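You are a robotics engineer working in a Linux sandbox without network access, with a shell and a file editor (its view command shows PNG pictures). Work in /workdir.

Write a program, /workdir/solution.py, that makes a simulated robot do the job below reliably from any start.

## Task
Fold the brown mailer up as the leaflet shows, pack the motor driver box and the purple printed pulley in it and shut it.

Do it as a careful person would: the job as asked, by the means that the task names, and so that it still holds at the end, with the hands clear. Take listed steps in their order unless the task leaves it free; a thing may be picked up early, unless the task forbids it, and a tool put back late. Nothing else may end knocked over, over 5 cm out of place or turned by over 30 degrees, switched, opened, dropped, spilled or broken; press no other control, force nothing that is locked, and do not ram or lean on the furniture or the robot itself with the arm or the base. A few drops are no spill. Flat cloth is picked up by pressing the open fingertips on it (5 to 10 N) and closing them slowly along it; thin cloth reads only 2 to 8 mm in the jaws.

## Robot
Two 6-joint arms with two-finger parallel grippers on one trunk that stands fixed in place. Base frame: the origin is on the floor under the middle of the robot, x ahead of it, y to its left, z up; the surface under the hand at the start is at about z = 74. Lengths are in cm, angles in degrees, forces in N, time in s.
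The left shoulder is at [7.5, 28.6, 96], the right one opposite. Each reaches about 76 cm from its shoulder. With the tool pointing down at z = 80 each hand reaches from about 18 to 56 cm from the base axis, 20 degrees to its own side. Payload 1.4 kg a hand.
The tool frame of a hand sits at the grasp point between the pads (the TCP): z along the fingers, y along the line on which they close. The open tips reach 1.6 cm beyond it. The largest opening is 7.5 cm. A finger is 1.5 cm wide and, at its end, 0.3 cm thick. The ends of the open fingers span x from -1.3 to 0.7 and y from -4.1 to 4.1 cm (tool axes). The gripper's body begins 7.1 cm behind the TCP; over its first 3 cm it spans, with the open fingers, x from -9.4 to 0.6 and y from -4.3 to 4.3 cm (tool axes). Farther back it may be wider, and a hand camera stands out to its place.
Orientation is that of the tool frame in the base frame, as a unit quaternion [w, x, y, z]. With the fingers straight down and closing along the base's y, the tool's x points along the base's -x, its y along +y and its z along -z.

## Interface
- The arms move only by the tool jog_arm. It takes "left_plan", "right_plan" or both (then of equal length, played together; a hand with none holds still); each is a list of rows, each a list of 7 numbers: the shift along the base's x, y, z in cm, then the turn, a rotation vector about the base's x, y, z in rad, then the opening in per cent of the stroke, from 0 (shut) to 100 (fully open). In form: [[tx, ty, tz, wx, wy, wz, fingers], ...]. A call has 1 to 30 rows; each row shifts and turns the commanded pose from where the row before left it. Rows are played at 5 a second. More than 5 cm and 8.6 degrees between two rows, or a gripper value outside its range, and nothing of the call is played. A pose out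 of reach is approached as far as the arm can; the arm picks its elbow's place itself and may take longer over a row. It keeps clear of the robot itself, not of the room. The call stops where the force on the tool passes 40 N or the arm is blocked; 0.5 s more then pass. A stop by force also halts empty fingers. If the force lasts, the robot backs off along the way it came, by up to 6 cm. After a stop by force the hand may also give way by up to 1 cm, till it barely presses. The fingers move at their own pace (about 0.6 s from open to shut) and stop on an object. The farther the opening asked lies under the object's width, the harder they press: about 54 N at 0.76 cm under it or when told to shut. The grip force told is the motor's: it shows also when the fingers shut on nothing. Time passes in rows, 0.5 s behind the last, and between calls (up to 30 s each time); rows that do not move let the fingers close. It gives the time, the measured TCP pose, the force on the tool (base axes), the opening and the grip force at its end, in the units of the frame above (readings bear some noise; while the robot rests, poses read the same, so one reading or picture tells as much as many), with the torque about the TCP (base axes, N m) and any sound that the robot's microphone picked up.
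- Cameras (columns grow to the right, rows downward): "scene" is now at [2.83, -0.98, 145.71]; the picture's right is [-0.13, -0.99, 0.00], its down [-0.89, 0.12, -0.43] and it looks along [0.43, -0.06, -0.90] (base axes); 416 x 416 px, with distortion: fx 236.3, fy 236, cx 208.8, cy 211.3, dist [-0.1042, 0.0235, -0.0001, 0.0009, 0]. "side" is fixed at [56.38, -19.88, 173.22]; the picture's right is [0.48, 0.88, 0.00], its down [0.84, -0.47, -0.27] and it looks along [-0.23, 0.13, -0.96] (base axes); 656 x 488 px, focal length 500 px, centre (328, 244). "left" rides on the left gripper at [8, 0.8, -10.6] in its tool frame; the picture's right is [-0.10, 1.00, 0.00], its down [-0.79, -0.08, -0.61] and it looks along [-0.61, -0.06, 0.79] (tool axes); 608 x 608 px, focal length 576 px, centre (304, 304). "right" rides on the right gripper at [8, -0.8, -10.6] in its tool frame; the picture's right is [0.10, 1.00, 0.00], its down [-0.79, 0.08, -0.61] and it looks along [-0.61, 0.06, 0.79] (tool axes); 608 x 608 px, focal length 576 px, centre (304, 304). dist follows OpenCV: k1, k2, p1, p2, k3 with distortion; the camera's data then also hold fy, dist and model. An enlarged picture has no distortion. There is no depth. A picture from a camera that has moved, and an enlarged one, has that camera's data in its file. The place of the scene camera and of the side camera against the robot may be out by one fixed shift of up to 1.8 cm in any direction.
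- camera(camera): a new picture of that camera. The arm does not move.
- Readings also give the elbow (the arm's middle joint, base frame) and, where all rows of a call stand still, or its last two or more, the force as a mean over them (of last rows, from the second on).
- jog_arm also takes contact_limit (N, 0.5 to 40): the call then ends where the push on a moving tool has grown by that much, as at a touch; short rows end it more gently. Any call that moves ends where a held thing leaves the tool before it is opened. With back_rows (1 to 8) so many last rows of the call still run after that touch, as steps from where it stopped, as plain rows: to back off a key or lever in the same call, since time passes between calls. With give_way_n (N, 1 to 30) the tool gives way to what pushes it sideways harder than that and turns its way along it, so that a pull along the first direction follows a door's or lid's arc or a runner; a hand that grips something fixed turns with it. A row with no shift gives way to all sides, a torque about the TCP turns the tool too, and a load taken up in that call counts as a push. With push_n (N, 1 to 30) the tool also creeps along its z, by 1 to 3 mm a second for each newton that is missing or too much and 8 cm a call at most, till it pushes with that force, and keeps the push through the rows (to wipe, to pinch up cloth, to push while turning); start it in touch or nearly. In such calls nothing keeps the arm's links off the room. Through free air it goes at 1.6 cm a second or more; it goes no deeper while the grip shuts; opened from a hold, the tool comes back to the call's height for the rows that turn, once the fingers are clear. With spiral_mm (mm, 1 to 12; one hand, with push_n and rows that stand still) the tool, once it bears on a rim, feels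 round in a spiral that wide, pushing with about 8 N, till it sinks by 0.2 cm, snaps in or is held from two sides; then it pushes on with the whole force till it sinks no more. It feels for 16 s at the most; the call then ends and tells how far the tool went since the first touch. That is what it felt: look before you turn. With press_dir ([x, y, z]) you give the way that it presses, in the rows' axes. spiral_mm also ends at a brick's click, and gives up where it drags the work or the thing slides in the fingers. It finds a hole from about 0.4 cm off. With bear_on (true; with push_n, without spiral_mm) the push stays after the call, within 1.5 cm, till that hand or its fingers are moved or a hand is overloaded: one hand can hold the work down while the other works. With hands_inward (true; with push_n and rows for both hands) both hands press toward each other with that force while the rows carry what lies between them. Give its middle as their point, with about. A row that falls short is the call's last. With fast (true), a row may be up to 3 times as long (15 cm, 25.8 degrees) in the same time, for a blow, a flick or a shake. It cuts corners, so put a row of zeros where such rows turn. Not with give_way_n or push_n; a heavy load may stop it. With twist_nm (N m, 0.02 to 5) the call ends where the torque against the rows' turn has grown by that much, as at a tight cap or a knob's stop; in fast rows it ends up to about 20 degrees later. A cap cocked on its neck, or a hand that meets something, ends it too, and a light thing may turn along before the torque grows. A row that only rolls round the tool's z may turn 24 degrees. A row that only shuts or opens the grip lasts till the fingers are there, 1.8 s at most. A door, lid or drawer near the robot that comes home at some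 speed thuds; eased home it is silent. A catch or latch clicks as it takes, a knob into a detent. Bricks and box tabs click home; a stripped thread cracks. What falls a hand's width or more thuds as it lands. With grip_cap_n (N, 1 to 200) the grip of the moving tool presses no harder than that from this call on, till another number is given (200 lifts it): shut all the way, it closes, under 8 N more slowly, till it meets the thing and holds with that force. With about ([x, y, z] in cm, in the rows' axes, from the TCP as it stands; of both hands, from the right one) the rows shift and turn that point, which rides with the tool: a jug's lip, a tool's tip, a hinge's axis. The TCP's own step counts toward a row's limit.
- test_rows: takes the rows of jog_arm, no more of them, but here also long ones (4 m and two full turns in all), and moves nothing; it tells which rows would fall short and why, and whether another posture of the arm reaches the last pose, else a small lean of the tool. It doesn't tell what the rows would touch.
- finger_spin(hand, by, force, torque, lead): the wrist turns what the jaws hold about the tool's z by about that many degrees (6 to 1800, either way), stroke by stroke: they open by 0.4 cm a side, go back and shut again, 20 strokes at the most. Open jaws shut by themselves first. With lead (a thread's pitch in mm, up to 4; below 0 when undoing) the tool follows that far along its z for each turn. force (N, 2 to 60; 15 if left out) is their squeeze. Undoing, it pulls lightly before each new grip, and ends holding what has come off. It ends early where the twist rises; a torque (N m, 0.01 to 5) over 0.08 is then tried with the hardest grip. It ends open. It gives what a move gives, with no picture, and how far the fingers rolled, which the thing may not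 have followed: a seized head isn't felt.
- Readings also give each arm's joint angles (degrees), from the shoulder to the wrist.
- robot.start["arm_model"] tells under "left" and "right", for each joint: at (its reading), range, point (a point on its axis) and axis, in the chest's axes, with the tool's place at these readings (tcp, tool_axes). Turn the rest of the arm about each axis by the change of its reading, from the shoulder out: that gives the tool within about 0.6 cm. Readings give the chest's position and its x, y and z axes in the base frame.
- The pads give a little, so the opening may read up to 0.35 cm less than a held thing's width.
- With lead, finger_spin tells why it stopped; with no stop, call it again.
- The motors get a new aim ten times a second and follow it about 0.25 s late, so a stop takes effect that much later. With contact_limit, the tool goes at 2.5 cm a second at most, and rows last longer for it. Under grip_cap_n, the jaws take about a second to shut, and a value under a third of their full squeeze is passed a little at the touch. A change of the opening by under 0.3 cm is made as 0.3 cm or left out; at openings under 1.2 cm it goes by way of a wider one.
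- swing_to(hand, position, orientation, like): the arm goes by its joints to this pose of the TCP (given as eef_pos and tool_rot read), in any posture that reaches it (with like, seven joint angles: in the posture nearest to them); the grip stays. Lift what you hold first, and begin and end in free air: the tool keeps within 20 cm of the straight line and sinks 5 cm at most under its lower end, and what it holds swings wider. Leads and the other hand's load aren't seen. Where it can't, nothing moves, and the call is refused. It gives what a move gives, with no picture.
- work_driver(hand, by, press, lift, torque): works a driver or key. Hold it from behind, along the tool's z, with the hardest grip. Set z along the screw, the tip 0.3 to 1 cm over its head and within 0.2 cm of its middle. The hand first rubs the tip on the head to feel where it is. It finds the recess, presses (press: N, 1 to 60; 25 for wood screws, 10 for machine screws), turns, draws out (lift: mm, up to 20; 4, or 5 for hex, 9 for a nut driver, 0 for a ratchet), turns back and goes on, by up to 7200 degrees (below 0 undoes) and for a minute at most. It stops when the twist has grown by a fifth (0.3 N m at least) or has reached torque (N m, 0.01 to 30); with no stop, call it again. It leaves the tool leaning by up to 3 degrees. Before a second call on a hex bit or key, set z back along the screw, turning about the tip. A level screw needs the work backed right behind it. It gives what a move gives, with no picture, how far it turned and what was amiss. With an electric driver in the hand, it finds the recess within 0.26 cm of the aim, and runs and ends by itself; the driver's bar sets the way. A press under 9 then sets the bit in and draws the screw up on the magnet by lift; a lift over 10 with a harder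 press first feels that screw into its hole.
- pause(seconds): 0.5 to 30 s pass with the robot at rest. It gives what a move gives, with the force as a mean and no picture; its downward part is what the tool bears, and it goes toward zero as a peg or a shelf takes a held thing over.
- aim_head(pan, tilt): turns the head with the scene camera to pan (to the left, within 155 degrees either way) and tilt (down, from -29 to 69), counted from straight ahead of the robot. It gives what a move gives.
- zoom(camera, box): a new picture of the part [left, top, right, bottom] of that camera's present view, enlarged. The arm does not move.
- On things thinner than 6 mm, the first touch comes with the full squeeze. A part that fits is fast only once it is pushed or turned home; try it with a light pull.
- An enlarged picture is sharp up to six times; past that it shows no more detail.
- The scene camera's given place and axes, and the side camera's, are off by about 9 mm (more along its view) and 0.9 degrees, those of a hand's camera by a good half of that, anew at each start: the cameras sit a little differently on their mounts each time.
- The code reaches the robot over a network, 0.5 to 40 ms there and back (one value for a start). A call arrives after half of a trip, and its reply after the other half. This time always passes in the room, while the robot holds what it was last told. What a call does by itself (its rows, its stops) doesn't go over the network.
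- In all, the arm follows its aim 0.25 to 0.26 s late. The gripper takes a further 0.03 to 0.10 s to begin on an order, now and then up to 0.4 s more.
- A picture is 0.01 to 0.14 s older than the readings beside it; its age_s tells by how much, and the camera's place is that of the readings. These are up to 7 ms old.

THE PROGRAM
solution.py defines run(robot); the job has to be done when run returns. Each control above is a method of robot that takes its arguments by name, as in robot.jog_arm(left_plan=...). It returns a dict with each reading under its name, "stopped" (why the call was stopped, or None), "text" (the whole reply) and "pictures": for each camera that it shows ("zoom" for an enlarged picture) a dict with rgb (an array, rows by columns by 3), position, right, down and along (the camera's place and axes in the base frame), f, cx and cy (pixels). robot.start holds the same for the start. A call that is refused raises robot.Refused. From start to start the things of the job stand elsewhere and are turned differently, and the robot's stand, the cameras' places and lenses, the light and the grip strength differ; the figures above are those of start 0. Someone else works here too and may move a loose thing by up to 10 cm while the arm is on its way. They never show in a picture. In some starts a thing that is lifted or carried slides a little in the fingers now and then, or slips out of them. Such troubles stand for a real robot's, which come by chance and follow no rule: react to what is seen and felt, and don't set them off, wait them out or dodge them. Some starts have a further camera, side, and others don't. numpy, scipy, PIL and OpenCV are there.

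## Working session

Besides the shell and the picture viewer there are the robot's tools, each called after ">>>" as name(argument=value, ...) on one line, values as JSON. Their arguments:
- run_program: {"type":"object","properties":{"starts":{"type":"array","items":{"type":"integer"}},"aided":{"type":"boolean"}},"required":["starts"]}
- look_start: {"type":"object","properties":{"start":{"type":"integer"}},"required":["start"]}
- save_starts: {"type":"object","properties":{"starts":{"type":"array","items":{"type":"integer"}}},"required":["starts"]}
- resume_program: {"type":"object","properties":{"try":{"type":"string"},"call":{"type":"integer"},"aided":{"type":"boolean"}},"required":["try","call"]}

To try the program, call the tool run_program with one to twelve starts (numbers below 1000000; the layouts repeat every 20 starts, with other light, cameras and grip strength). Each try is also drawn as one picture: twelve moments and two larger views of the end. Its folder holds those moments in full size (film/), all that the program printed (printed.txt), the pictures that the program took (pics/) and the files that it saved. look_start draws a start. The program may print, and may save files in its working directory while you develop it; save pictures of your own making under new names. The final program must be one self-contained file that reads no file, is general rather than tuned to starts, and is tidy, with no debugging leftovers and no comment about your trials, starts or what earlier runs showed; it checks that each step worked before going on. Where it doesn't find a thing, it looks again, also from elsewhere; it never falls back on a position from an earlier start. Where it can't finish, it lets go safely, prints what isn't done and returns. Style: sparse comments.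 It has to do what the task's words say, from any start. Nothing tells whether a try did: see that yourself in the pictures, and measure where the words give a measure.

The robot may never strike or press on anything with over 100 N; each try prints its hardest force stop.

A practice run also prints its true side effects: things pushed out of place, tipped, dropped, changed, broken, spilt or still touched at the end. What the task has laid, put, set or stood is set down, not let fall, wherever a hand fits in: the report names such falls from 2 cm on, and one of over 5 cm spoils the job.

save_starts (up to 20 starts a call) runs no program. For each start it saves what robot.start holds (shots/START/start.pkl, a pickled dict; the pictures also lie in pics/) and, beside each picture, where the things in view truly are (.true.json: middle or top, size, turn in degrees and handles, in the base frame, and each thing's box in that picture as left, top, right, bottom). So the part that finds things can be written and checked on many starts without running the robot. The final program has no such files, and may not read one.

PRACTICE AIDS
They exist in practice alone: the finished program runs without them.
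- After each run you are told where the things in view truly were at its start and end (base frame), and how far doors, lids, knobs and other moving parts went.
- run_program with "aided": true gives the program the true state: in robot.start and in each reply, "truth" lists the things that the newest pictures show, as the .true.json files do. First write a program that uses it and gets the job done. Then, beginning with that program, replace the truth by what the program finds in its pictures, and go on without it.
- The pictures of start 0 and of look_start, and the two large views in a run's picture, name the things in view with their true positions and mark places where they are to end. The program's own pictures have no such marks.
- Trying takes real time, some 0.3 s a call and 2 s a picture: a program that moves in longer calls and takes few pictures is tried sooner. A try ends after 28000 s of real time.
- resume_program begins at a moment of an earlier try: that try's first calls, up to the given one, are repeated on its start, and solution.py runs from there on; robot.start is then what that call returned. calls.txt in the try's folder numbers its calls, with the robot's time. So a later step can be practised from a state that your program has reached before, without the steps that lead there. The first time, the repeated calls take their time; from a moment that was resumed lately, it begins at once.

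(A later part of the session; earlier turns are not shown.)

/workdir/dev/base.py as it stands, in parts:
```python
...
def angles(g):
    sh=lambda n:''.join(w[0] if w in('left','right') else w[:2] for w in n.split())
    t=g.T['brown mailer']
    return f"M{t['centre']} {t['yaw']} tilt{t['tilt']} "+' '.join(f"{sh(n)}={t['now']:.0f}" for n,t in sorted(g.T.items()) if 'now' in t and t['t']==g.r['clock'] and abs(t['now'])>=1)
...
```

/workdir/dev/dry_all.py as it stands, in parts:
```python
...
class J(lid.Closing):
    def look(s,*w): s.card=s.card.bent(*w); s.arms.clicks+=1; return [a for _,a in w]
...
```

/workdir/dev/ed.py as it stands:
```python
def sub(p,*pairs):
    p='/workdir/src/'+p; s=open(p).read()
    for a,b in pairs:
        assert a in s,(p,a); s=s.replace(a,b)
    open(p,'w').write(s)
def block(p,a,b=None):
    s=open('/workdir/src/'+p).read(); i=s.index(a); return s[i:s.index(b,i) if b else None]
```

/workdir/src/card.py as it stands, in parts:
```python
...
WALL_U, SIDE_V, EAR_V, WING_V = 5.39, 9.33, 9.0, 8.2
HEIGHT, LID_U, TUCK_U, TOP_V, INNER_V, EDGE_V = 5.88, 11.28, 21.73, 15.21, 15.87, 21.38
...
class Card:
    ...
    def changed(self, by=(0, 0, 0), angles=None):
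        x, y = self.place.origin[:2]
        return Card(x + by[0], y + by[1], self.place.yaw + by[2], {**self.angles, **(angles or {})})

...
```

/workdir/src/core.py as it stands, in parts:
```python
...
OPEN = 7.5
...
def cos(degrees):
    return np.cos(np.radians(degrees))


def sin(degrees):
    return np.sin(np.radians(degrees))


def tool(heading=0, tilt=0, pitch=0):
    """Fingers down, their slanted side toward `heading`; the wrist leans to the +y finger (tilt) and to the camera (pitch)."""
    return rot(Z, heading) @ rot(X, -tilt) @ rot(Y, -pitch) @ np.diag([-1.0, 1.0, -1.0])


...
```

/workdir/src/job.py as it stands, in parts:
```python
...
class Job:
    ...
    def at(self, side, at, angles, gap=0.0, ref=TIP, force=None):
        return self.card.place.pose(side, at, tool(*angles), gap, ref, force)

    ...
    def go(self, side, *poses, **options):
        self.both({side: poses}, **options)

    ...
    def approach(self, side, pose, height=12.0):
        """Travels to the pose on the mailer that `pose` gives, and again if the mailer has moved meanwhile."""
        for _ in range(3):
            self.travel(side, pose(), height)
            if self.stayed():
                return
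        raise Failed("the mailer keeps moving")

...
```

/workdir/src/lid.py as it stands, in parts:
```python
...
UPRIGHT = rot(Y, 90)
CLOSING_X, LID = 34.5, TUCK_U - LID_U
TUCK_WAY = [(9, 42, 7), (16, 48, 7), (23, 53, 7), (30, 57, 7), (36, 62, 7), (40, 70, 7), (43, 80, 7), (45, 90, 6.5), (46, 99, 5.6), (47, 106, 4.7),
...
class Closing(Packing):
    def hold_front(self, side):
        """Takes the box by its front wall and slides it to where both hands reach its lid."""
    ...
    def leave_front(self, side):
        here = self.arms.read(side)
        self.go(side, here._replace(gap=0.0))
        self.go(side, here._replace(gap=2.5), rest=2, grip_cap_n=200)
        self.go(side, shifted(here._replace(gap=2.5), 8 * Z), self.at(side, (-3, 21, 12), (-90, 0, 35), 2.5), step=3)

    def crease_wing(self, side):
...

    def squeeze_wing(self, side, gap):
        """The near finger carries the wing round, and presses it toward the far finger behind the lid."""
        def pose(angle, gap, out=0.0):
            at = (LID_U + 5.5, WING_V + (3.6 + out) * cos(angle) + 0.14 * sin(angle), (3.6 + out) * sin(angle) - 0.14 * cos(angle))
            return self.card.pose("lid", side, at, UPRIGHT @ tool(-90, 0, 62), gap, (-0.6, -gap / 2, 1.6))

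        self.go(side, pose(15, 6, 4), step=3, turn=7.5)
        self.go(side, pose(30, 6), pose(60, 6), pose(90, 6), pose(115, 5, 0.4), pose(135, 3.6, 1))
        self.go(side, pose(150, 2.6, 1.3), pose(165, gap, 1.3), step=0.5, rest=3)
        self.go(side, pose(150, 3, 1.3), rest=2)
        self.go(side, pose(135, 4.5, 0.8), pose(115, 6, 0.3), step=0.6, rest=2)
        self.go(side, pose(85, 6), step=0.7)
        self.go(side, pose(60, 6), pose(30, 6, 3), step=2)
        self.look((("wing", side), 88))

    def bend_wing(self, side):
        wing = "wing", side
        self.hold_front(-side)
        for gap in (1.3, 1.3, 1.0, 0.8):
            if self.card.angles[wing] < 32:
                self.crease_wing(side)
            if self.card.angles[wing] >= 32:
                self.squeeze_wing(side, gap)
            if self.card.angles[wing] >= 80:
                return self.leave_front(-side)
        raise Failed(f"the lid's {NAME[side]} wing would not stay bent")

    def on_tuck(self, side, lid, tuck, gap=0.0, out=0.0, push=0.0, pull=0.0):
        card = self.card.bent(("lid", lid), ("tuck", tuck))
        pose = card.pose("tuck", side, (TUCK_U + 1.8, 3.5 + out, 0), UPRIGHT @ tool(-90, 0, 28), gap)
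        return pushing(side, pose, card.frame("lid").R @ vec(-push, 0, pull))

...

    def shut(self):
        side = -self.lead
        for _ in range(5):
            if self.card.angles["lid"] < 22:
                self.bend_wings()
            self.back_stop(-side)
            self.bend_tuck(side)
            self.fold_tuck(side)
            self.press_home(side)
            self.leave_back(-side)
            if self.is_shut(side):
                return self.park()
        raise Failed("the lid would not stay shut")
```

```bash
cd /workdir && cat src/sides.py && cat src/card.py
```

```text
from fold import *

BOX_X = 36.5


class Sides(Folding):
    def steady(self, roll=0.0, force=6):
        """Sets the box on the table, or lifts its far side, with the hand that holds it."""
        side, place = self.holder, self.stand
        pose = carried(self.grip, Pose(place.origin, place.R, 0.0))
        pivot, turn = place.point(0, side * SIDE_V), rot(place.R[:, 0], -side * roll)
        self.go(side, pushing(side, Pose(pivot + turn @ (pose.p - pivot), turn @ pose.R, 0.0), -force * Z), turn=4)

    def settle(self):
        self.steady(force=1)
        self.steady()
        self.card = Card(*self.stand.origin[:2], 0, self.card.angles)
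        self.look()

    def set_box(self):
        side = self.holder = -self.lead
        wall = Card(0, 0, 0, {"front": 89})
        pose = wall.pose("front", side, (-7.0, self.tip(side)[1], 0), FRONT_GRIP)
        self.grip, self.stand = shifted(pose, -TABLE * Z), Place(BOX_X, self.lane, 0)
        self.settle()

    def behind_ear(self, side, wall, angle, angles, shift=(0, 0, 0)):
        ear, u = (wall + " ear", side), WALL_U + 1.7
        frame = self.card.bent((ear, angle)).frame(ear)
        at = self.card.place.local(frame.p + frame.R @ vec(-u if wall == "front" else u, side * (EAR_V + 3.8), -0.5))
        return self.at(side, at * vec(1, side, 1) + shift, angles)

    def sweep_ear(self, side, wall, angles, way):
        def pose(angle, shift=(0, 0, 0)):
            return self.behind_ear(side, wall, angle, angles, shift)

        self.travel(side, pose(way[0], (0, 6, 3)), 7)
        self.go(side, pose(way[0]), step=2.5)
        self.go(side, *map(pose, way[1:-1]), step=2)
        self.go(side, pose(way[-1]), step=1.0, rest=1)
        self.go(side, *(pose(angle) for angle in (120, 85) if angle < way[-1]), pose(70, (0, 3, 4)), step=2.5)

    def fold_ears(self, side):
        ears = ("back ear", side), ("front ear", side)
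        for _ in range(3):
            back, front = (self.card.angles[ear] for ear in ears)
            if back < 25:
                self.sweep_ear(side, "back", (0, 58, 8), (-55, -10, 30, 65, 95))
            if back < 68:
                self.sweep_ear(side, "back", (-90, -28, 31), (25, 70, 105, 135, 170))
            if front < 68:
                self.sweep_ear(side, "front", (-90, 0, 35), (-25, 10, 45, 80, 110, 135, 166))
            self.go(side, self.at(side, (-1, 24, 9), (0, 45, 15)), step=4, turn=7.5)
            if min(self.look(*((ear, 82) for ear in ears))) >= 68:
                return
        raise Failed(f"the {NAME[side]} ears would not stay folded")

    def beside(self, side, v, z, tilt, pitch, gap=0.0, force=None):
        """Across a side wall; v and z place the inner finger's tip."""
        return self.at(side, (-0.5, v, z), (0, tilt, pitch), gap, (0, -gap / 2, 1.6), force)

    def astride(self, side, z, tilt, gap):
        """Across a side wall, the outer finger against its top."""
        return self.beside(side, 9.47 - gap * cos(tilt) - (6 - z) * sin(tilt), z, tilt, 26, gap)

    def behind_side(self, side, angle):
        """The fingertip under the side wall's far end when that stands at this angle."""
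        tilt, pitch = (np.interp(angle, (20, 40, 52, 65, 78, 90), way) for way in ((55, 50, 45, 38, 30, 20), (5, 10, 16, 22, 26, 26)))
        return self.beside(side, SIDE_V + 10.8 * cos(angle) + 0.5 * sin(angle), 0.14 + 10.8 * sin(angle) - 0.5 * cos(angle), tilt, pitch)

    def push_side_up(self, side, *angles):
        self.go(side, *(self.behind_side(side, angle) for angle in (*angles, 52, 65)))
        self.go(side, self.behind_side(side, 78), self.behind_side(side, 90), step=1.2)
        self.card = self.card.bent((("top", side), 7), (("inner", side), 6))
        return self.look((("outer", side), 80))[0] > 55

    def raise_side(self, side):
        """The holding hand tips the box, so that the other's fingertip gets under the flat side wall."""
        for roll in (12, 14, 16):
            self.go(side, self.beside(side, 23.5, 2.5, 52, 5), step=3)
            self.steady(roll, 0)
            self.go(side, self.beside(side, 23, 0.5, 52, 5), self.beside(side, 19.8, 0.5, 52, 5))
            self.steady()
            if self.push_side_up(side, *((20, 40) if self.look((("outer", side), 5))[0] < 20 else ())):
                self.card = self.card.bent((("back ear", side), 89), (("front ear", side), 89))
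                return
            self.card = self.card.bent((("top", side), 0), (("inner", side), 0))
            self.go(side, self.beside(side, 23.5, 11, 40, 15), step=3)
        raise Failed(f"the {NAME[side]} side wall could not be raised")

    def right_back(self, side):
        """Lets the side wall sink, sets the back wall upright, or its ear would bar the roll, and raises the side again."""
        def pose(u, v):
            return self.at(side, (u, v, 13), (0, 52, 2))

        for u in (4.6, 4.0, 3.4):
            back, lid = self.card.angles["back"], self.card.angles["lid"]
            behind = WALL_U + HEIGHT * cos(back) + 7.3 * cos(back + lid) / sin(back + lid) + 2.6
            self.go(side, *(self.behind_side(side, angle) for angle in (65, 40, 30)), self.beside(side, 22, 9, 52, 5), step=2)
            self.go(side, pose(0, 21), pose(behind, 19), pose(behind, 6), step=3)
            self.go(side, pose(u, 6), step=1, rest=1)
            self.go(side, pose(behind, 6), pose(behind, 19), pose(0, 23), self.beside(side, 22.5, 5, 55, 5), self.behind_side(side, 25), step=3)
            self.card = self.card.bent(("back", 89))
            if self.push_side_up(side, 40) and self.card.angles["back"] > 85:
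                return

    def roll_side(self, side, again):
        """The inner finger rolls the inner wall over and down while the outer finger backs the outer wall."""
        def over(angle, gap):
            return self.beside(side, SIDE_V - 5 * sin(angle) + 0.2 * cos(angle), 6 + 5 * cos(angle) + 0.2 * sin(angle), 20, 26, gap)

        def down(angle, tilt):
            v, z = 8.67 - 4.3 * cos(angle) - 0.14 * sin(angle), 6 - 4.3 * sin(angle)
            return self.beside(side, v, z, tilt, 26, (9.5 - v) / cos(tilt) + (6 - z) * max(0, -sin(tilt)))

        def under(v, z, tilt):
            return self.beside(side, v - OPEN * cos(tilt), z + OPEN * sin(tilt), tilt, 26, OPEN)

        if again:
            self.go(side, under(18, 9, 45), under(17, 2.5, 45), step=3, turn=7.5)
            self.go(side, under(13, 2.8, 45), under(11.3, 3.5, 45), under(9.9, 4.2, 35), over(85, 5.8), step=0.8)
        else:
            self.go(side, over(10, 1), over(35, 5.8), over(60, 5.8), over(85, 5.8), step=0.8)
        self.go(side, down(10, 15), down(30, 5), down(50, -5), step=0.8)
        self.go(side, shifted(down(62, -12), -0.8 * Z), step=0.8, rest=1)
        z = self.tip(side)[2] - 0.2
        self.go(side, self.astride(side, z, -12, 3.0), step=0.8)
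        self.go(side, self.astride(side, z + 0.3, -12, 1.25), step=1.0, rest=4)
        self.go(side, self.astride(side, z - 0.2, -4, 1.25), step=1.0, turn=1.2, rest=1)

    def knead_side(self, side, clicks):
        """Rubs the inner wall down in a light grip, so that its tabs find their slots."""
        for squeeze in (6, 9):
            if self.arms.clicks < clicks + 2:
                self.go(side, self.astride(side, 2.0, -1, 1.8), rest=1)
                self.go(side, self.astride(side, 2.0, -3, 1.2)._replace(gap=0.0), rest=6, grip_cap_n=squeeze)
                self.go(side, self.astride(side, 0.3, -3, 1.2)._replace(gap=0.0), step=0.4, rest=1)
        self.go(side, self.beside(side, 7, 1.5, 0, 26, 4), rest=1, grip_cap_n=200)
        self.go(side, self.beside(side, 7, 9, 0, 26, 4), step=3)

    def seat_side(self, side, clicks):
        """Presses on the wall's top till both tabs have clicked into their slots."""
        def pose(z, force=0):
            return self.at(side, (-0.8, 8.8, z), (-90, 0, 12), 3.0, force=(0, 0, -force))

        self.go(side, pose(9), step=3, turn=7.5)
        self.go(side, pose(6.3), step=1.5)
        for force in (10, 18, 26):
            self.go(side, pose(6.1, force), step=1.0, rest=1)
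            if self.arms.clicks >= clicks + 2:
                break
        self.go(side, pose(6.3), pose(9))

    def lock_side(self, side):
        clicks = self.arms.clicks
        for attempt in range(5):
            self.roll_side(side, attempt > 0)
            self.knead_side(side, clicks)
            self.card = self.card.bent((("top", side), 80), (("inner", side), 99))
            outer, = self.look((("outer", side), 90))
            if self.arms.clicks < clicks + 2 and outer > 66:
                self.seat_side(side, clicks)
            if self.arms.clicks > clicks:
                self.card = self.card.bent((("outer", side), 90))
                return self.look()
        raise Failed(f"the {NAME[side]} side wall's tabs did not lock")

    def change_hands(self):
        """The free hand takes the box by its finished side wall, and the other lets go of the front wall."""
        side, other = -self.holder, self.holder
        self.go(side, self.beside(side, 7, 9, 0, 48, 4), step=3, turn=7.5)
        self.go(side, self.beside(side, 7, 3.2, 0, 48, 4), step=2)
        self.go(side, self.beside(side, 9, 3.2, 0, 48), rest=5, grip_cap_n=30)
        if not 0.4 < self.arms.read(side).gap < 1.6:
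            raise Failed("the finished side wall could not be gripped")
        self.holder, self.stand = side, Place(BOX_X + 1.3, self.lane, 0)
        self.grip = relative(self.arms.aim[side], Pose(self.card.place.origin, self.card.place.R, 0.0))
        here = self.arms.read(other)
        self.go(other, here._replace(gap=0.0))
        self.go(other, here._replace(gap=2.5), rest=2)
        self.go(other, shifted(here._replace(gap=2.5), 9 * Z), step=3)
        self.go(other, self.at(other, (-2, 22, 10), (-45, 20, 20)), step=4, turn=7.5)
        self.settle()
from core import *

THICK = 0.28
WALL_U, SIDE_V, EAR_V, WING_V = 5.39, 9.33, 9.0, 8.2
HEIGHT, LID_U, TUCK_U, TOP_V, INNER_V, EDGE_V = 5.88, 11.28, 21.73, 15.21, 15.87, 21.38


def blank_panels():
    """name: (parent, a point of its crease, the way it extends from there, outline), all in the flat blank."""
    def both(half):
        return half + [(u, -v) for u, v in half[::-1]]

    def across(half):
        return half + [(-u, v) for u, v in half[::-1]]

    notch = [(-11.23 + 1.12 * cos(a), 1.12 * sin(a)) for a in (15, 45, 70, 90)]
    corner = [(24.9 + 2.2 * sin(a), 5.5 + 2.2 * cos(a)) for a in (0, 30, 60, 90)]
    ear = [(5.71, 9.0), (5.71, 13.4), (6.1, 13.82), (9.47, 13.82), (10.87, 11.38), (11.05, 9.0)]
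    wing = [(11.58, 8.2), (11.72, 8.97), (12.05, 9.7), (12.68, 10.62), (13.6, 11.5), (16.0, 13.1), (19.35, 13.1), (21.1, 8.2)]
    panels = {"base": (None, (WALL_U, 0), (-1, 0), both([(-WALL_U, SIDE_V), (WALL_U, SIDE_V)])),
              "front": ("base", (-WALL_U, 0), (-1, 0), both(notch + [(-11.23, EAR_V), (-WALL_U, EAR_V)])),
              "back": (None, (WALL_U, 0), (1, 0), both([(WALL_U, EAR_V), (LID_U, EAR_V)])),
              "lid": ("back", (LID_U, 0), (1, 0), both([(LID_U, WING_V), (TUCK_U, WING_V)])),
              "tuck": ("lid", (TUCK_U, 0), (1, 0), both([(TUCK_U, 7.7)] + corner))}
    for s in NAME:
        for name, parent, v, outline in (
                ("front ear", "front", EAR_V, [(-u, v) for u, v in ear]), ("back ear", "back", EAR_V, ear),
                ("wing", "lid", WING_V, wing),
                ("outer", "base", SIDE_V, across([(WALL_U, SIDE_V), (5.53, 9.83), (5.53, TOP_V)])),
                ("top", ("outer", s), TOP_V, across([(5.09, TOP_V), (5.07, INNER_V)])),
                ("inner", ("top", s), INNER_V, across([(5.07, INNER_V), (4.76, EDGE_V), (3.95, EDGE_V), (3.7, 21.62),
                                                       (1.95, 21.62), (1.7, EDGE_V)]))):
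            panels[name, s] = (parent, (0, s * v), (0, s), [(u, s * v) for u, v in outline])
    return panels


PANELS = blank_panels()
SLOTS = [[(a * u, s * v) for u, v in ((1.67, 8.34), (3.97, 8.34), (3.97, 8.85), (1.67, 8.85))] for a in (1, -1) for s in NAME]


def inside(outline, uv):
    a = np.array(outline)
    b = np.roll(a, -1, 0)
    u, v = uv[:, :1], uv[:, 1:2]
    crossing = a[:, 0] + (v - a[:, 1]) * (b[:, 0] - a[:, 0]) / (b[:, 1] - a[:, 1] + 1e-12)
    return (((a[:, 1] > v) != (b[:, 1] > v)) & (u < crossing)).sum(1) % 2 == 1


def rim_points():
    """Points along the panels' rims: panel, place, outward normal, and the panel beyond (-1 at a cut edge)."""
    rows = []
    loops = [(i, p[3]) for i, p in enumerate(PANELS.values())] + [(0, slot) for slot in SLOTS]
    for k, (i, loop) in enumerate(loops):
        for a, b in zip(np.array(loop), np.roll(loop, -1, 0)):
            length = np.linalg.norm(b - a)
            normal = vec(b[1] - a[1], a[0] - b[0]) / length
            if inside(loop, ((a + b) / 2 + 0.02 * normal)[None])[0] != (k >= len(PANELS)):
                normal = -normal
            n = int(np.ceil(length / 0.6))
            rows += [[i, *(a + (b - a) * (j + 0.5) / n), *normal] for j in range(n)]
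    rows = np.array(rows)
    beyond = np.full(len(rows), -1)
    probe = rows[:, 1:3] + 0.03 * rows[:, 3:5]
    for i, panel in enumerate(PANELS.values()):
        beyond[inside(panel[3], probe) & (rows[:, 0] != i)] = i
    return rows[:, 0].astype(int), rows[:, 1:3], rows[:, 3:5], beyond


RIM_PANEL, RIM_AT, RIM_OUT, RIM_BEYOND = rim_points()


class Card:
    """The mailer as it stands: its place, the slope of the base and the back wall, and the angle of each other crease."""

    def __init__(self, x, y, yaw, angles=None):
        self.place, self.angles = Place(x, y, yaw), {name: (angles or {}).get(name, 0.0) for name in PANELS}
        frames = {None: (self.place.R, self.place.origin + THICK / 2 * Z)}
        for name, (parent, at, out, _) in PANELS.items():
            R, t = frames[parent]
            turn = rot(vec(out[1], -out[0], 0), self.angles[name])
            frames[name] = (R @ turn, t + R @ (vec(*at, 0) - turn @ vec(*at, 0)))
        self.R, self.t = (np.array([frames[name][k] for name in PANELS]) for k in (0, 1))

    def changed(self, by=(0, 0, 0), angles=None):
        x, y = self.place.origin[:2]
        return Card(x + by[0], y + by[1], self.place.yaw + by[2], {**self.angles, **(angles or {})})

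    def bent(self, *pairs):
        return self.changed(angles=dict(pairs))

    def frame(self, panel):
        i = list(PANELS).index(panel)
        return Pose(self.t[i], self.R[i], 0.0)

    def pose(self, panel, side, at, R, gap=0.0, ref=(0, 0, 1.6)):
        """A hand's pose on a panel, written as for the left hand on the flat blank."""
        pose = Pose(vec(*at) - R @ vec(*ref), R, gap)
        return carried(mirrored(pose) if side == RIGHT else pose, self.frame(panel))

    def points(self, panel, uvz):
        return np.einsum("nij,nj->ni", self.R[panel], uvz) + self.t[panel]

    def outlines(self):
        return [np.array(panel[3]) @ R[:, :2].T + t for panel, R, t in zip(PANELS.values(), self.R, self.t)]

    def hits(self, eye, points):
        """For each ray from the eye through a point, and each panel: how far along the ray it is met (inf if not)."""
        out = np.full((len(points), len(PANELS)), np.inf)
        for i, panel in enumerate(PANELS.values()):
            o, d = (eye - self.t[i]) @ self.R[i], (points - eye) @ self.R[i]
            along = -o[2] / (d[:, 2] + 1e-12)
            met = inside(panel[3], o[:2] + d[:, :2] * along[:, None]) & (along > 0)
            out[met, i] = along[met]
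        return out
```

```bash
cd /workdir/runs && awk '/CK pack2/{f=1} f' 088_start6/log.txt | grep -E "squeez|look|LOOK|creas" | head -32 | cut -c1-170; echo; awk '/CK pack2/{f=1} f' 088_start21/log.txt | grep -E "squeez" | head -14 | cut -c1-170
```

```text
301 look hold_front d0.2 y-0 q0.91
305 look hold_front d0.3 y-0 q0.93
306 crease47: | r 4.8,-17.0,10.4 e-0.2,-0.2,-0.1 r-1,0,0 F-1,-0,-0 w4.0 
307 crease48: | r 4.8,-10.8,10.6 e-0.3,-0.0,0.1 r-1,0,0 F-2,-2,1 w4.0 
308 crease49: M33.8,0.4,1 | r 5.2,-10.8,10.7 e-0.0,-0.1,0.1 r-1,-0,0 F-2,-2,0 w0.2 f+/Rwing*@1 f-/Rwing0.3@1
309 crease50: M33.9,0.4,1 Rwing=99 | r 2.9,-7.7,11.1 e0.3,-0.1,0.5 r1,-0,0 F-1,-4,1 w0.2 f+/Rwing*@2 f-/Rwing*@2
310 crease51: M33.9,0.5,1 Rwing=52 | r 3.5,-9.9,10.9 e0.4,-0.1,0.4 r0,-0,-1 F-2,-2,1 w0.2 f+/Rwing*@2 f-/Rwing*@2
311 crease52: Rwing=49 | r 3.4,-9.8,10.9 e0.3,0.0,0.4 r0,-0,-1 F1,0,0 w3.0 
312 crease53: | r -0.8,-12.7,10.6 e0.1,0.2,-0.0 r-0,0,-0 F3,4,-1 w3.0 
313 look crease_wing d0.3 y1 q0.89
314 squeez62: | r 6.1,-15.6,10.9 e-0.3,0.0,-0.1 r-1,0,1 F-5,3,2 w6.0 
315 squeez63: Rwing=128 | r 3.6,-5.9,10.4 e-0.1,-0.7,-0.6 r-2,1,-1 F-0,-2,1 w3.6 f+/lid*@2 f+/tuck*@5 f+/Rwing*@3 f-/Rwing0.1@0
316 squeez64: Rwing=166 | r 4.6,-4.3,10.6 e0.1,-0.7,-0.3 r-2,-0,-1 F-0,-2,-0 w1.3 f+/lid*@1 f+/tuck*@6 f+/Rwing*@3
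317 squeez65: Rwing=147 | r 3.9,-4.3,10.5 e-0.2,-0.1,-0.5 r-1,1,0 F1,0,-1 w3.0 f+/lid*@3 f+/tuck*@6 f+/Rwing*@5
318 squeez66: Rwing=94 | r 3.6,-6.7,10.6 e-1.0,0.1,-0.4 r-1,2,0 F-2,1,-1 w6.0 f-/Rwing0.2@2
319 squeez67: Rwing=71 | r 3.8,-8.7,10.6 e-0.8,0.1,-0.4 r-1,2,0 F3,-0,-2 w6.0 f-/Rwing0.2@1
320 squeez68: | r 4.8,-14.1,10.9 e-0.3,0.0,-0.1 r-1,0,0 F-3,2,0 w6.0 
321 look squeeze_wing d0.4 y0 q0.90
322 squeez62: | r 6.2,-15.6,10.9 e-0.3,0.0,-0.1 r-1,-0,0 F0,1,0 w6.0 
323 squeez63: Rwing=133 | r 3.7,-5.4,10.7 e-0.1,-0.4,-0.3 r-1,0,0 F0,-2,0 w3.6 f+/lid*@2 f+/tuck*@5 f+/Rwing*@4 f-/Rwing0.1@0
324 squeez64: M33.8,0.6,1 Rwing=167 | r 4.7,-4.3,10.7 e0.0,-0.6,-0.2 r-1,0,-1 F-1,-2,1 w1.3 f+/lid*@1 f+/tuck*@6 f+/Rwing*@4
325 squeez65: Rwing=150 | r 4.2,-4.3,10.6 e-0.1,-0.2,-0.3 r-1,1,-0 F0,-0,-0 w3.0 f+/lid0.0@3 f+/tuck0.1@6 f+/Rwing0.1@5 f-/Rwing0.3@0
326 squeez66: Rwing=99 | r 3.8,-6.7,10.7 e-1.0,0.1,-0.3 r-1,2,1 F-2,1,-0 w6.0 f-/Rwing*@2
327 squeez67: Rwing=76 | r 3.9,-8.7,10.7 e-0.9,0.1,-0.3 r-1,2,1 F3,1,-1 w6.0 f-/Rwing*@1
328 squeez68: Rwing=73 | r 5.1,-14.1,10.9 e-0.1,-0.0,-0.0 r-1,-0,0 F-4,1,0 w6.0 
329 look squeeze_wing d0.3 y-0 q0.89
330 squeez62: | r 6.3,-15.7,10.8 e-0.2,-0.0,-0.1 r-1,0,1 F-7,2,0 w6.0 
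331 squeez63: Rwing=134 | r 3.7,-5.4,10.7 e-0.0,-0.3,-0.3 r-1,1,0 F0,-2,1 w3.5 f+/lid*@3 f+/tuck*@5 f+/Rwing*@4 f-/Rwing0.1@0
332 squeez64: Rwing=166 | r 4.7,-4.2,10.8 e0.2,-0.7,-0.2 r-1,-0,-0 F-3,-3,1 w1.3 f+/lid*@1 f+/tuck*@6 f+/Rwing*@4
333 squeez65: Rwing=150 | r 4.1,-4.3,10.7 e-0.2,-0.2,-0.3 r-1,1,-0 F1,-1,0 w3.0 f+/lid*@3 f+/tuck*@6 f+/Rwing*@5 f-/Rwing0.3@0
334 squeez66: Rwing=101 | r 3.8,-6.6,10.7 e-1.0,0.1,-0.3 r-1,2,1 F-1,-0,-0 w6.0 f-/Rwing0.1@2
335 squeez67: Rwing=79 | r 3.8,-8.6,10.6 e-0.9,0.1,-0.4 r-1,2,0 F-2,1,-1 w6.0 f-/Rwing*@1

410 squeez62: | r 6.7,-15.7,11.0 e-0.2,-0.1,0.0 r-0,-1,0 F1,1,1 w6.0 
411 squeez63: Rwing=128 | r 3.8,-5.8,10.4 e-0.1,-0.6,-0.6 r-1,1,-1 F3,-3,-1 w3.6 f+/lid*@2 f+/tuck*@5 f+/Rwing*@3 f-/Rwing*@0
412 squeez64: Rwing=166 | r 4.7,-4.2,10.7 e0.0,-0.6,-0.3 r-1,-0,-1 F-2,-2,0 w1.3 f+/lid*@3 f+/tuck*@6 f+/Rwing*@4 f-/Rwing0.3@0
413 squeez65: Rwing=149 | r 4.3,-4.3,10.6 e-0.1,-0.1,-0.4 r-1,0,-0 F2,1,-0 w3.0 f+/lid0.1@2 f+/tuck0.1@6 f+/Rwing0.2@5 f-/Rwing0.1@0
414 squeez66: Rwing=101 | r 3.9,-6.6,10.8 e-1.0,0.2,-0.3 r0,2,0 F-3,0,-0 w6.0 f-/Rwing*@1
415 squeez67: Rwing=78 | r 4.0,-8.7,10.8 e-0.9,0.1,-0.2 r0,2,0 F-4,1,0 w6.0 f-/Rwing*@1
416 squeez68: Rwing=68 | r 5.2,-14.1,11.0 e-0.2,0.0,-0.0 r-0,-0,0 F-6,4,1 w6.0 
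417 look squeeze_wing d0.3 y1 q0.88
418 squeez62: | r 6.7,-15.4,10.9 e-0.2,0.2,-0.0 r-0,-1,0 F-7,2,0 w6.0 
419 squeez63: Rwing=133 | r 3.9,-5.3,10.7 e-0.1,-0.3,-0.3 r-0,0,-0 F3,-2,-3 w3.6 f+/lid*@3 f+/tuck*@5 f+/Rwing*@4 f-/Rwing*@0
420 squeez64: M35.9,0.6,1 Rwing=170 | r 4.8,-4.0,10.8 e0.0,-0.4,-0.2 r-1,-0,-0 F1,-2,0 w1.1 f+/lid*@2 f+/tuck0.1@5 f+/Rwing*@4 f-/Rwing0.1@0
421 squeez65: Rwing=151 | r 4.4,-4.2,10.7 e-0.1,-0.1,-0.4 r-0,0,-0 F1,0,-1 w3.0 f-/Rwing*@0
422 squeez66: M35.9,0.5,1 Rwing=112 | r 4.2,-6.4,10.8 e-0.9,0.2,-0.2 r0,2,0 F-1,1,0 w6.0 f-/Rwing*@0
423 squeez67: Rwing=94 | r 4.9,-8.5,11.0 e-0.2,0.1,-0.0 r0,-0,0 F0,1,0 w6.0 f-/Rwing0.2@0
```

```bash
cd /workdir && cat dev/geo.py | sed -n 1,79p; cat dev/roll.sh; cat dev/sum.py
```

```text
from card import *
from scipy.spatial import ConvexHull
def box(x0,x1,y0,y1,z0,z1): return np.array([(x,y,z) for x in(x0,x1) for y in(y0,y1) for z in(z0,z1)],float)
def cyl(c,r,z0,z1): return np.array([(c[0]+r*cos(a),c[1]+r*sin(a),z) for a in range(0,360,30) for z in(z0,z1)],float)
def parts(side,gap):
    P={}
    for n,s in(('f+',side),('f-',-side)):
        P[n]=np.array([(x,s*(gap/2+y),z) for z,xs,t in((1.6,(-.6,.65),.3),(-5.0,(-6.5,.65),2.1),(-7.1,(-8.4,.65),2.1)) for x in xs for y in(0,t)])
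    P['body']=box(-9.4,.6,-4.5,4.5,-10.1,-7.1); P['motor']=cyl((-4.42,0),3.2,-20,-10.1)
    P['cam']=box(7,11.2,.8*side-2.1,.8*side+2.1,-13.6,-9.4); P['rod']=box(-1,8,-.8,.8,-14,-12.5)
    return P
def faces(V):
    h=ConvexHull(V,qhull_options='QJ'); return V[h.simplices]
def cloud(V,d):
    out=[]
    for a,b,c in faces(V):
        n=int(max(np.linalg.norm(b-a),np.linalg.norm(c-a),np.linalg.norm(c-b))/d)+1
        i,j=np.mgrid[0:n+1,0:n+1].reshape(2,-1); k=i+j<=n
        out.append(a+np.outer(i[k]/n,b-a)+np.outer(j[k]/n,c-a))
    P=np.vstack(out); return P[np.unique((P/d*1.5).round(),axis=0,return_index=True)[1]]
_C={}
def clouds(side,gap):
    k=side,round(gap,1)
    if k not in _C: _C[k]={n:cloud(V,.3 if n[0]=='f' else .7) for n,V in parts(*k).items()}
    return _C[k]
def pname(k): return k if isinstance(k,str) else 'RxL'[k[1]+1]+''.join(w[0] for w in k[0].split()[:-1])+k[0].split()[-1]
def pdist(outline,L):
    a=np.array(outline); b=np.roll(a,-1,0); uv=L[:,None,:2]
    t=np.clip(((uv-a)*(b-a)).sum(2)/(((b-a)**2).sum(1)+1e-9),0,1)
    e=np.linalg.norm(uv-a-t[...,None]*(b-a),axis=2).min(1)*~inside(outline,L)
    return np.hypot(e,np.maximum(np.abs(L[:,2])-THICK/2,0))
def contacts(side,pose,card,near=.35):
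    out=[]
    for n,C in clouds(side,pose.gap).items():
        W=C@pose.R.T+pose.p
        if W[:,2].min()<TABLE+near: out.append(f'{n}/T{W[:,2].min()-TABLE:+.1f}')
        for (k,p),R,t in zip(PANELS.items(),card.R,card.t):
            L=(W-t)@R; m=np.abs(L[:,2])<near+.2
            if not m.any(): continue
            d=pdist(p[3],L[m])
            if d.min()<near:
                hit=d<=d.min()+.03; c=C[m][hit]
                out.append(f"{n}/{pname(k)}"+(f"{d.min():.1f}" if d.min()>.04 else '*')+f"@{1.6-c[:,2].mean():.0f}")
    return ' '.join(out)
def clearance(side,pose,card,skip=(),names=None,cap=3.0):
    """least distance of the hand's parts (not the skipped (part initial, panel) pairs) from card and table"""
    best=(cap,'')
    for n,C in clouds(side,pose.gap).items():
        if names and n[0] not in names: continue
        W=C@pose.R.T+pose.p
        if (n[0],'T') not in skip: best=min(best,(W[:,2].min()-TABLE,n+'/T'))
        for (k,p),R,t in zip(PANELS.items(),card.R,card.t):
            if (n[0],k) in skip: continue
            L=(W-t)@R; o=np.array(p[3]); m=(np.abs(L[:,2])<best[0]+.15)&(L[:,:2]>o.min(0)-best[0]).all(1)&(L[:,:2]<o.max(0)+best[0]).all(1)
            if m.any(): best=min(best,(pdist(p[3],L[m]).min(),n+'/'+pname(k)))
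    return best
def render(card,hands,az,el,size=330,half=17,centre=(2,0,6),txt='',extra=()):
    pl=card.place; R=pl.R@rot(Z,az)@rot(Y,el); look,left,up=R.T; c=pl.point(*centre); k=size/2/half
    im=np.full((size,size,3),235,np.uint8); zb=np.full((size,size),1e9,np.float32)
    def pr(P): d=P-c; return np.c_[size/2-k*d@left,size/2-k*d@up,d@look]
    yy,xx=np.mgrid[:size,:size]
    def poly(P,col,edge=True):
        Q=pr(P); n=sum(np.cross(P[i]-P[0],P[i+1]-P[0]) for i in range(1,len(P)-1)); n=n/(np.linalg.norm(n)+1e-9)
        m=np.zeros((size,size),np.uint8); pts=[(Q[:,:2]*8).round().astype(np.int32)]; cv2.fillPoly(m,pts,1,shift=3)
        if edge: cv2.polylines(m,pts,True,2,1,shift=3)
        co=np.linalg.lstsq(np.c_[Q[:,:2],np.ones(len(Q))],Q[:,2],rcond=None)[0]
        z=np.clip(co[0]*xx+co[1]*yy+co[2],Q[:,2].min(),Q[:,2].max()); w=(m>0)&(z<zb+.02); zb[w]=z[w]
        im[w]=np.array(col)*(.55+.45*abs(n@(look*.6-up*.64+left*.48))); im[w&(m==2)]=(30,40,60)
    poly(np.array([pl.point(u,v,-.05) for u,v in((-17,-35),(32,-35),(32,35),(-17,35))]),(215,215,215),False)
    for o in card.outlines(): poly(o,(110,170,225))
    for side,pose in hands.items():
        for n,V in parts(side,pose.gap).items():
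            for f in faces(V): poly(f@pose.R.T+pose.p,{'f+':(80,190,80),'f-':(200,120,60)}.get(n,(140,140,140)),False)
    for V in extra:
        for f in faces(V): poly(f,(200,80,180),False)
    cv2.putText(im,txt,(3,14),0,.45,(0,0,200),1,cv2.LINE_AA); return im
def sheet(ims,cols,path='/workdir/v/a.png'):
    ims=list(ims)+[ims[0]*0]*(-len(ims)%cols)
    cv2.imwrite(path,np.vstack([np.hstack(ims[i:i+cols]) for i in range(0,len(ims),cols)]))
#!/bin/bash
for d in "$@"; do echo $d; grep -hE 'roll_s|seat_s|knead|click|held thing|=raise[12]|FAIL' /workdir/runs/$d/log.txt | sed -E 's/^[0-9]+ (roll_|seat_|knead)[s_]([0-9]+): ?(M\S+ )?/\1\2 /; s/roll_//; s/[LR](be|fe)=\S+ //g; s/\| [lr] [^,]*,([^ ]*) e\S+ r\S+ F(\S+) (w\S+).*/(\1 \3)/; s/ *!! [0-9]+ .*held thing.*/SNAP/; s/ *!! [0-9]+ .*heard: ?([a-z, ]*).*/<\1>/; s/[LR](inner|outer|top)=/\1/g; s/^[0-9]+ =raise.*(back=[0-9]+)\?? (front=[0-9]+).*/== \1 \2/; s/inner/i/g; s/outer/o/g; s/top/t/g' | tr '\n' ';' | sed 's/;==/\n==/g' | cut -c1-${W:-1100}; echo; done
import sys,glob,re,os
# sum.py NNN [stage,stage] : one block per run of that number
for d in sorted(g for a in sys.argv[1:] for g in glob.glob(f'/workdir/runs/{a}'+('' if '_' in a else '_*'))):
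    L=open(d+'/log.txt').read().split('\n'); prev={}; out=[]
    for i,l in enumerate(L):
        m=re.match(r'(\d+) (=\w+|error): (M\S+)(.*)',l)
        if m:
            now=dict(re.findall(r'(\w+)=(-?\d+)',m[4])); ch=[f'{k}{v}' for k,v in now.items() if abs(int(v)-int(prev.get(k,0)))>=3]
            prev.update({k:v for k,v in now.items() if abs(int(v)-int(prev.get(k,0)))>=3})
            t=re.search(r' z\S+ t\S+',m[4])
            ch=[c for c in ch if not re.match('[LR](be|fe|inner|outer|top)',c)]; out.append(f"{m[2][1:]}@{m[1]}"+(' '+m[3] if m[2] in('=calibrate','=square_up','=slide_to_work','=set_box','=lock2','=bend_wings','=shut','error') else '')+(t[0] if t else '')+(' '+' '.join(ch) if ch else ''))
        elif '!!' in l and 'heard' not in l and 'held thing' not in l: out.append('!'+l.strip()[3:70])
        elif ' LOOK ' in l: out.append(l[:70])
        elif l.startswith(('FAIL','shut?')): out.append(l[:170])
    print(os.path.basename(d),'| '.join(out),'\n')
```

```bash
cd /workdir/dev && python3 - <<'E'
from ed import *
block('lid.py','    def squeeze_wing','    def on_tuck','''    def squeeze_wing(self, side, gap):
        """The near finger carries the wing round, and presses it toward the far finger behind the lid."""
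        def pose(v, z, gap):
            return self.card.pose("lid", side, (LID_U + 5.5, WING_V + v, z), UPRIGHT @ tool(-90, 0, 62), gap, (-0.6, -gap / 2, 1.6))

        def arc(angle, gap, radius=3.6):
            return pose(radius * cos(angle) + 0.14 * sin(angle), radius * sin(angle) - 0.14 * cos(angle), gap)

        self.go(side, arc(15, 6, 7.6), step=3, turn=7.5)
        self.go(side, arc(30, 6), arc(60, 6), arc(90, 6), arc(115, 5, 4), arc(135, 3.6, 4.6))
        self.go(side, arc(150, 2.6, 4.9), arc(165, gap, 4.9), step=0.5, rest=3)
        self.go(side, pose(-4.7, 3.2, 3.8), pose(-4.4, 6.3, OPEN), step=0.4, rest=2)
        self.go(side, pose(6, 6.3, OPEN), step=2.5)
        self.look((("wing", side), 88))

    def bend_wing(self, side):
        wing = "wing", side
        self.hold_front(-side)
        for gap in (1.3, 1.1, 0.9):
            if self.card.angles[wing] < 32:
                self.crease_wing(side)
            if self.card.angles[wing] >= 32:
                self.squeeze_wing(side, gap)
            if self.card.angles[wing] >= WING_BENT:
                break
        self.leave_front(-side)

''')
sub('lid.py',('CLOSING_X, LID = 34.5, TUCK_U - LID_U','CLOSING_X, LID, WING_BENT = 34.5, TUCK_U - LID_U, 83'),
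('''        for _ in range(3):
            for side in sides:
                if self.card.angles["wing", side] < 80:
                    self.bend_wing(side)
            if min(self.look(*((("wing", side), 84) for side in sides))) >= 80:
                return''','''        for enough in (WING_BENT, 80, 76):
            for side in sides:
                if self.card.angles["wing", side] < WING_BENT:
                    self.bend_wing(side)
            if min(self.look(*((("wing", side), 84) for side in sides))) >= enough:
                return'''),
('''    def shut(self):
        side = -self.lead
        for _ in range(5):
''','''    def shove_box(self, side):
        """A fingertip on the front wall pushes the box back to where both hands reach it."""
        def pose(u, v, z):
            return self.at(side, (u - WALL_U, v, z), (-90, 0, 49))

        way = CLOSING_X - self.card.place.origin[0]
        self.approach(side, lambda: pose(-2, 17, 4), 7)
        self.go(side, pose(-2, 0, 2.5), step=2.5)
        self.go(side, pose(way, 0, 2.5), step=1)
        self.go(side, pose(way - 2, 0, 2.5), pose(way - 2, 17, 4), pose(way, 22, 12), step=2.5)
        self.card = self.card.changed(self.card.place.R[:, 0] * way)
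        self.look()

    def shut(self):
        side = -self.lead
        for _ in range(5):
            if self.card.place.origin[0] < CLOSING_X - 2.5:
                self.shove_box(side)
'''))
E
cat ed.py; cat dry_all.py dry.py; ./roll.sh 088_start32 088_start21 088_start7
```

```text
def sub(p,*pairs):
    p='/workdir/src/'+p; s=open(p).read()
    for a,b in pairs:
        assert a in s,(p,a); s=s.replace(a,b)
    open(p,'w').write(s)
def block(p,a,b=None):
    s=open('/workdir/src/'+p).read(); i=s.index(a); return s[i:s.index(b,i) if b else None]
import sys; sys.path[:0]=['/workdir/dev']
from dry import *
import dry, lid, pack, exp, json
NOISE=np.random.rand(220,220).astype(np.float32)
builtins.note=lambda *a:None
class J(lid.Closing):
    def look(s,*w): s.card=s.card.bent(*w); s.arms.clicks+=1; return [a for _,a in w]
    def pinches_card(s,side): return True
    def holds(s,k): return True
    def pry_wing(s,h): s.arms.read=s.arms.read; return True
    def init(s): s.lead=LEFT if s.lane>0 else RIGHT; s.items={}
    def change_hands(s):
        g=s.arms.read; s.arms.read=lambda k:g(k)._replace(gap=.8); super().change_hands(); del s.arms.read
    def pack(s,kind):
        T=json.load(open(f'/workdir/shots/{s.robot.lay}/pics/000_scene.true.json')); T=T if isinstance(T,list) else T['things']
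        t=[t for t in T if t['name']==kind.name][0]; P=Place(*t['centre'][:2],t['yaw']); pack.spot=lambda *a:P; s.eyes.hand=lambda k:None; s.between_fingers=lambda k:NOISE
        s.pick(kind,P); s.carry(kind,2.5); s.set_down(); s.stand_by(kind.side)
for n,f in vars(exp.Job).items():
    if callable(f): setattr(J,n,f)
run(J,['init']+exp.STAGES[2:-1],jitter=((0,0,0),),show=(5,1.0))
"""dry run: ideal arms, reports least joint/stand room per call site over the layouts"""
import sys,builtins; sys.path[:0]=['/workdir/src','/workdir/dev']
builtins.note=lambda *a:None
from core import *
import card as C
np.set_printoptions(precision=1,suppress=True,linewidth=200)
LAY={0:(30,-4,-14,-8),1:(33,4,-18,5),2:(36,-10,0,-3.5),3:(31,7,-13,8),4:(25,11,-5,7),5:(36,8,24,8),6:(29,10,6,5),7:(36,7,0,7.5),8:(32,6,0,8),9:(37,-8,-8,-4.5),10:(23.6,-8.5,-3,-7),11:(37,-4,2,-5),12:(41,2,-20,2),13:(37,-3,15,-2.5),14:(40,1,17,6),15:(39,-10,0,-7.5),16:(35,6,21,6),17:(30,-13,2,-8),18:(32,-2,-29,-4.5),19:(34,-5,15,1.5)}
WORST={}; TRACE=[]
class Robot:
    def __init__(s):
        s.P={k:Place(0,0,0).pose(k,(27,40,18),tool(),OPEN) for k in NAME}; s.start=s.reply(); s.t=0
    def reply(s):
        r={'stopped':None,'text':''}
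        for k,p in s.P.items():
            x,y,z,w=Rotation.from_matrix(p.R).as_quat(); n=NAME[k]
            r.update({n+'_tool_rot':[w,x,y,z],n+'_eef_pos':p.p,n+'_width':max(p.gap,.1),n+'_force':[0,0,0],n+'_grip_force':0})
        return r
    def pause(s,**k): return s.reply()
    def jog_arm(s,**kw):
        f=sys._getframe(1); site=[]
        while f:
            if f.f_code.co_filename.split('/')[-1] not in('core.py','dry.py','job.py','dry_all.py','exp.py'): site.append(f'{f.f_code.co_name}{f.f_lineno}')
            f=f.f_back
        site='<'.join(site[:2]); s.t+=.5+.2*len(kw.get('left_plan') or kw.get('right_plan'))
        for k in NAME:
            for row in kw.get(NAME[k]+'_plan',[]):
                assert np.linalg.norm(row[:3])<5 and np.linalg.norm(row[3:6])<.15,row
                p=s.P[k]=Pose(s.P[k].p+row[:3],Rotation.from_rotvec(row[3:6]).as_matrix()@s.P[k].R,row[6]*.075)
                w=WORST.setdefault(site,[(99,),(99,),(99,)]); q=joints(k,p)[0]
                w[0]=min(w[0],(round(joint_room(k,p)),s.lay,k,tuple(q.round().astype(int).tolist()))); w[1]=min(w[1],(round(stand_room(k,p),1),s.lay))
        TRACE.append((site,dict(s.P),s.job.card))
        return s.reply()
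def run(Job,stages,lays=LAY,jitter=((0,0,0),),show=(8,1.5)):
    for lay in lays:
        for dx,dy,dw in jitter:
            x,y,w,lane=LAY[lay]; r=Robot(); r.lay=lay; j=r.job=Job(r); j.card=C.Card(x+dx,y+dy,w+dw); j.lane=lane
            for st in stages: getattr(j,st)() if isinstance(st,str) else getattr(j,st[0])(*st[1:])
    print('time',round(r.t))
    for k,w in WORST.items():
        if w[0][0]<show[0] or w[1][0]<show[1]: print(k,'joint',w[0],'stand',float(w[1][0]),w[1][1])

def apart(least=2.5,every=1):
    import geo; from scipy.spatial import cKDTree
    W={}
    for site,P,card in TRACE[::every]:
        if np.linalg.norm(P[1].p-P[-1].p)>30: continue
        C={k:np.vstack(list(geo.clouds(k,round(p.gap)).values()))[::3]@p.R.T+p.p for k,p in P.items()}
        W[site]=min(W.get(site,99),cKDTree(C[1]).query(C[-1])[0].min())
    print('apart',{k:round(float(d),1) for k,d in W.items() if d<least})
088_start32
== back=82 front=88;123 back=77 i22 o90 t64 lid=4 (8.1,6.0 w5.8);124 i73 (7.5,3.7 w4.0);125 i96 t58 (8.1,2.7 w3.7);SNAP;127 i108 t53 (8.5,2.8 w2.9);128 i122 t56 (9.0,2.9 w1.4);129 back=80 t53 (8.9,2.9 w1.3);knead135 i118 t50 (8.6,2.6 w1.8);knead136 i121 t55 (8.9,2.5 w1.2);knead137 t60 (8.9,2.3 w0.9);knead135 i115 t53 (8.5,2.3 w1.8);knead136 i120 t59 (9.0,2.3 w0.9);knead137 (9.0,2.1 w0.9);knead138 i109 t53 (8.9,1.6 w4.0);knead139 i72 o52 t34 (9.2,8.5 w4.0);120 (14.4,5.4 w7.5);121 i76 o77 (7.6,5.2 w5.8);124 i99 o88 t47 (7.9,3.3 w3.9);125 i107 t51 (8.2,2.2 w3.8);127 i114 o90 t53 (8.8,2.3 w2.8);128 i121 t58 (9.1,2.4 w1.4);SNAP;129 (8.9,2.0 w1.3);knead135 i114 t56 (8.6,2.0 w1.8);knead136 i120 t60 (8.8,2.1 w0.9);knead137 (8.9,1.8 w0.9);knead135 i114 t57 (8.6,1.9 w1.8);knead136 i120 t59 (8.9,2.0 w0.9);knead137 (8.9,1.8 w0.9);knead138 i106 t52 (8.5,1.4 w4.0);knead139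 i72 o52 t34 (8.8,8.7 w4.0);seat_146 (9.0,9.1 w3.1);seat_147 i78 (8.9,6.7 w3.1);seat_149 i81 t37 (9.0,6.2 w3.1);seat_149 back=82 o50 (9.0,6.0 w3.1);seat_149 (9.2,5.8 w3.1);seat_152 i72 t34 (9.0,8.7 w3.1);120 (14.5,5.4 w7.5);121 i

088_start21
== back=79 front=89;123 i13 o90 t68 (7.0,6.1 w5.8);124 i40 t100 (7.6,3.6 w3.5);125 i52 (8.1,3.2 w3.7);127 i60 (8.2,3.2 w2.8);SNAP;128 i112 t68 (8.8,3.6 w1.1);129 i108 (8.7,3.3 w1.3);knead135 t70 (8.7,2.2 w1.8);knead136 t72 (8.7,2.2 w1.0);knead137 i103 t77 (8.8,1.5 w1.0);knead135 (8.8,1.9 w1.8);knead136 (8.8,2.0 w1.0);knead137 (8.8,1.7 w1.0);knead138 i101 (9.4,1.1 w4.0);knead139 (9.2,8.7 w4.0);seat_146 (9.2,9.0 w3.1);seat_147 (9.1,6.5 w3.1);seat_149 t80 (9.3,5.9 w3.1);<click, click>;seat_149 i99 (9.3,5.8 w3.1);seat_152 (9.3,8.7 w3.1)
== back=88 front=88;123 i12 o90 t72 (-7.2,5.9 w5.8);124 i32 t100 (-7.3,3.6 w4.0);125 i44 (-7.9,3.3 w3.7);127 i57 t97 (-8.3,3.5 w3.0);SNAP;128 i110 t70 (-8.8,3.9 w1.1);129 (-8.9,3.7 w1.1);knead135 i93 t77 (-8.6,2.6 w1.8);knead136 i101 t71 (-8.6,2.6 w1.5);knead137 (-8.6,2.3 w1.5);knead135 i96 t74 (-8.6,2.2 w1.8);knead136 i111 t69 (-8.9,2.2 w0.9);knead137 (-9.0,2.0 w0.9);knead138 i92 t72 (-8.9,1.3 w4.0);knead139 i64 o52 t54 (-9.0,8.5 w4.0);seat_146 (-8.8,9.0 w3.1);seat_147 (-8.6,6.5 w3.1);seat_149 (-8.9,5.9 w3.1);seat_149 (-8.9,5.7 w3.1);seat_149 (-8.9,5.6 w3.1);seat_152 (-8.8,8.6 w3.1);120 (-14.3,5.4 w7.5);121 o75 (-7.7,5.4 w5.8);124 i77 o87 t67 (-7.9,3.6 w3.8);125 i87 t73 (-8.2,2.1 w3.7);127 i93 o89 (-8.6,2.2 w3.0);128 i112 t68 (-9.0,2.4 w1.4);SNAP;129 i107 t72 (-8.9,2.3 w1.2);knead135 (-8.9,1.7 w1.8);knead136 (-8.9,1.9 w0.9);knead137 t75 (-8.9,1.6 w1.0);knead135 i104 (-9.1,1.5 w1.8);knead136 (-8.9,1.7 w0.9);knead137 (-8.9,1.5 w0.9);knead138 (-9.4,0.9 w4.0);knead139 (-9.1,8.6 w4.0);120 (-14.5,5.4 w7.5);121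 (-7.2,5.8 w5.8);124 (-8.0,3.0 w4.0);125 (-8.5,2.0 w4.0);127 (-8.9,1.9 w3.0);128

088_start7
== back=80 front=88;123 i12 o90 t72 lid=1 (7.3,5.9 w5.7);124 i37 t99 (7.4,3.4 w4.0);125 i57 (8.0,2.3 w3.6);127 i79 t85 (8.5,2.4 w2.9);128 i113 t67 (9.0,2.6 w1.4);SNAP;129 i109 t69 (8.8,2.3 w1.3);knead135 (8.7,1.9 w1.8);knead136 (8.9,1.9 w1.0);<click, click>;knead137 i101 t80 (8.9,1.4 w0.9);knead138 (9.2,1.0 w4.0);knead139 (9.0,8.5 w4.0)
== back=89 front=89;123 i12 o90 t75 (-7.3,5.8 w5.7);124 i33 t100 (-7.3,3.7 w4.0);125 i44 (-7.8,3.4 w3.7);127 i53 (-8.3,3.6 w3.0);SNAP;128 i110 t70 (-8.8,4.0 w1.2);129 (-8.8,3.8 w1.2);knead135 i93 t77 (-8.6,2.8 w1.8);knead136 i104 t70 (-8.7,2.7 w1.4);knead137 (-8.7,2.4 w1.4);knead135 i97 t74 (-8.5,2.3 w1.8);knead136 i111 t69 (-8.8,2.3 w0.9);knead137 (-8.9,2.2 w0.9);knead138 i91 t72 (-8.8,1.2 w4.0);knead139 i64 o52 t54 (-9.1,8.4 w4.0);120 (-14.4,5.3 w7.5);121 o74 (-7.7,5.3 w5.8);124 i77 o86 t67 (-7.9,3.7 w3.8);125 i86 t74 (-8.3,2.0 w3.8);127 i91 o89 t77 (-8.7,2.0 w3.0);128 i112 t67 (-8.9,2.3 w1.4);SNAP;129 i103 t77 (-9.0,1.9 w1.2);knead135 (-8.9,1.6 w1.8);knead136 (-8.9,1.9 w1.0);knead137 (-8.9,1.7 w1.0);knead135 (-9.2,1.5 w1.8);knead136 (-8.9,1.8 w0.9);knead137 (-8.9,1.5 w0.9);knead138 (-9.4,0.9 w4.0);knead139 (-9.1,8.6 w4.0);seat_146 (-9.0,9.1 w3.1);seat_147 (-8.9,6.7 w3.1);seat_149 i100 t79 (-9.2,6.0 w3.1);<click, click>;seat_149 (-9.1,5.9 w3.1);seat_152 (-8.9,8.6 w3.1);FAIL bend_wings173 bend_wing81 Failed("the lid's right wing would not stay bent");
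Traceback (most recent call last):
  File "<stdin>", line 2, in <module>
TypeError: block() takes from 2 to 3 positional arguments but 4 were given
```

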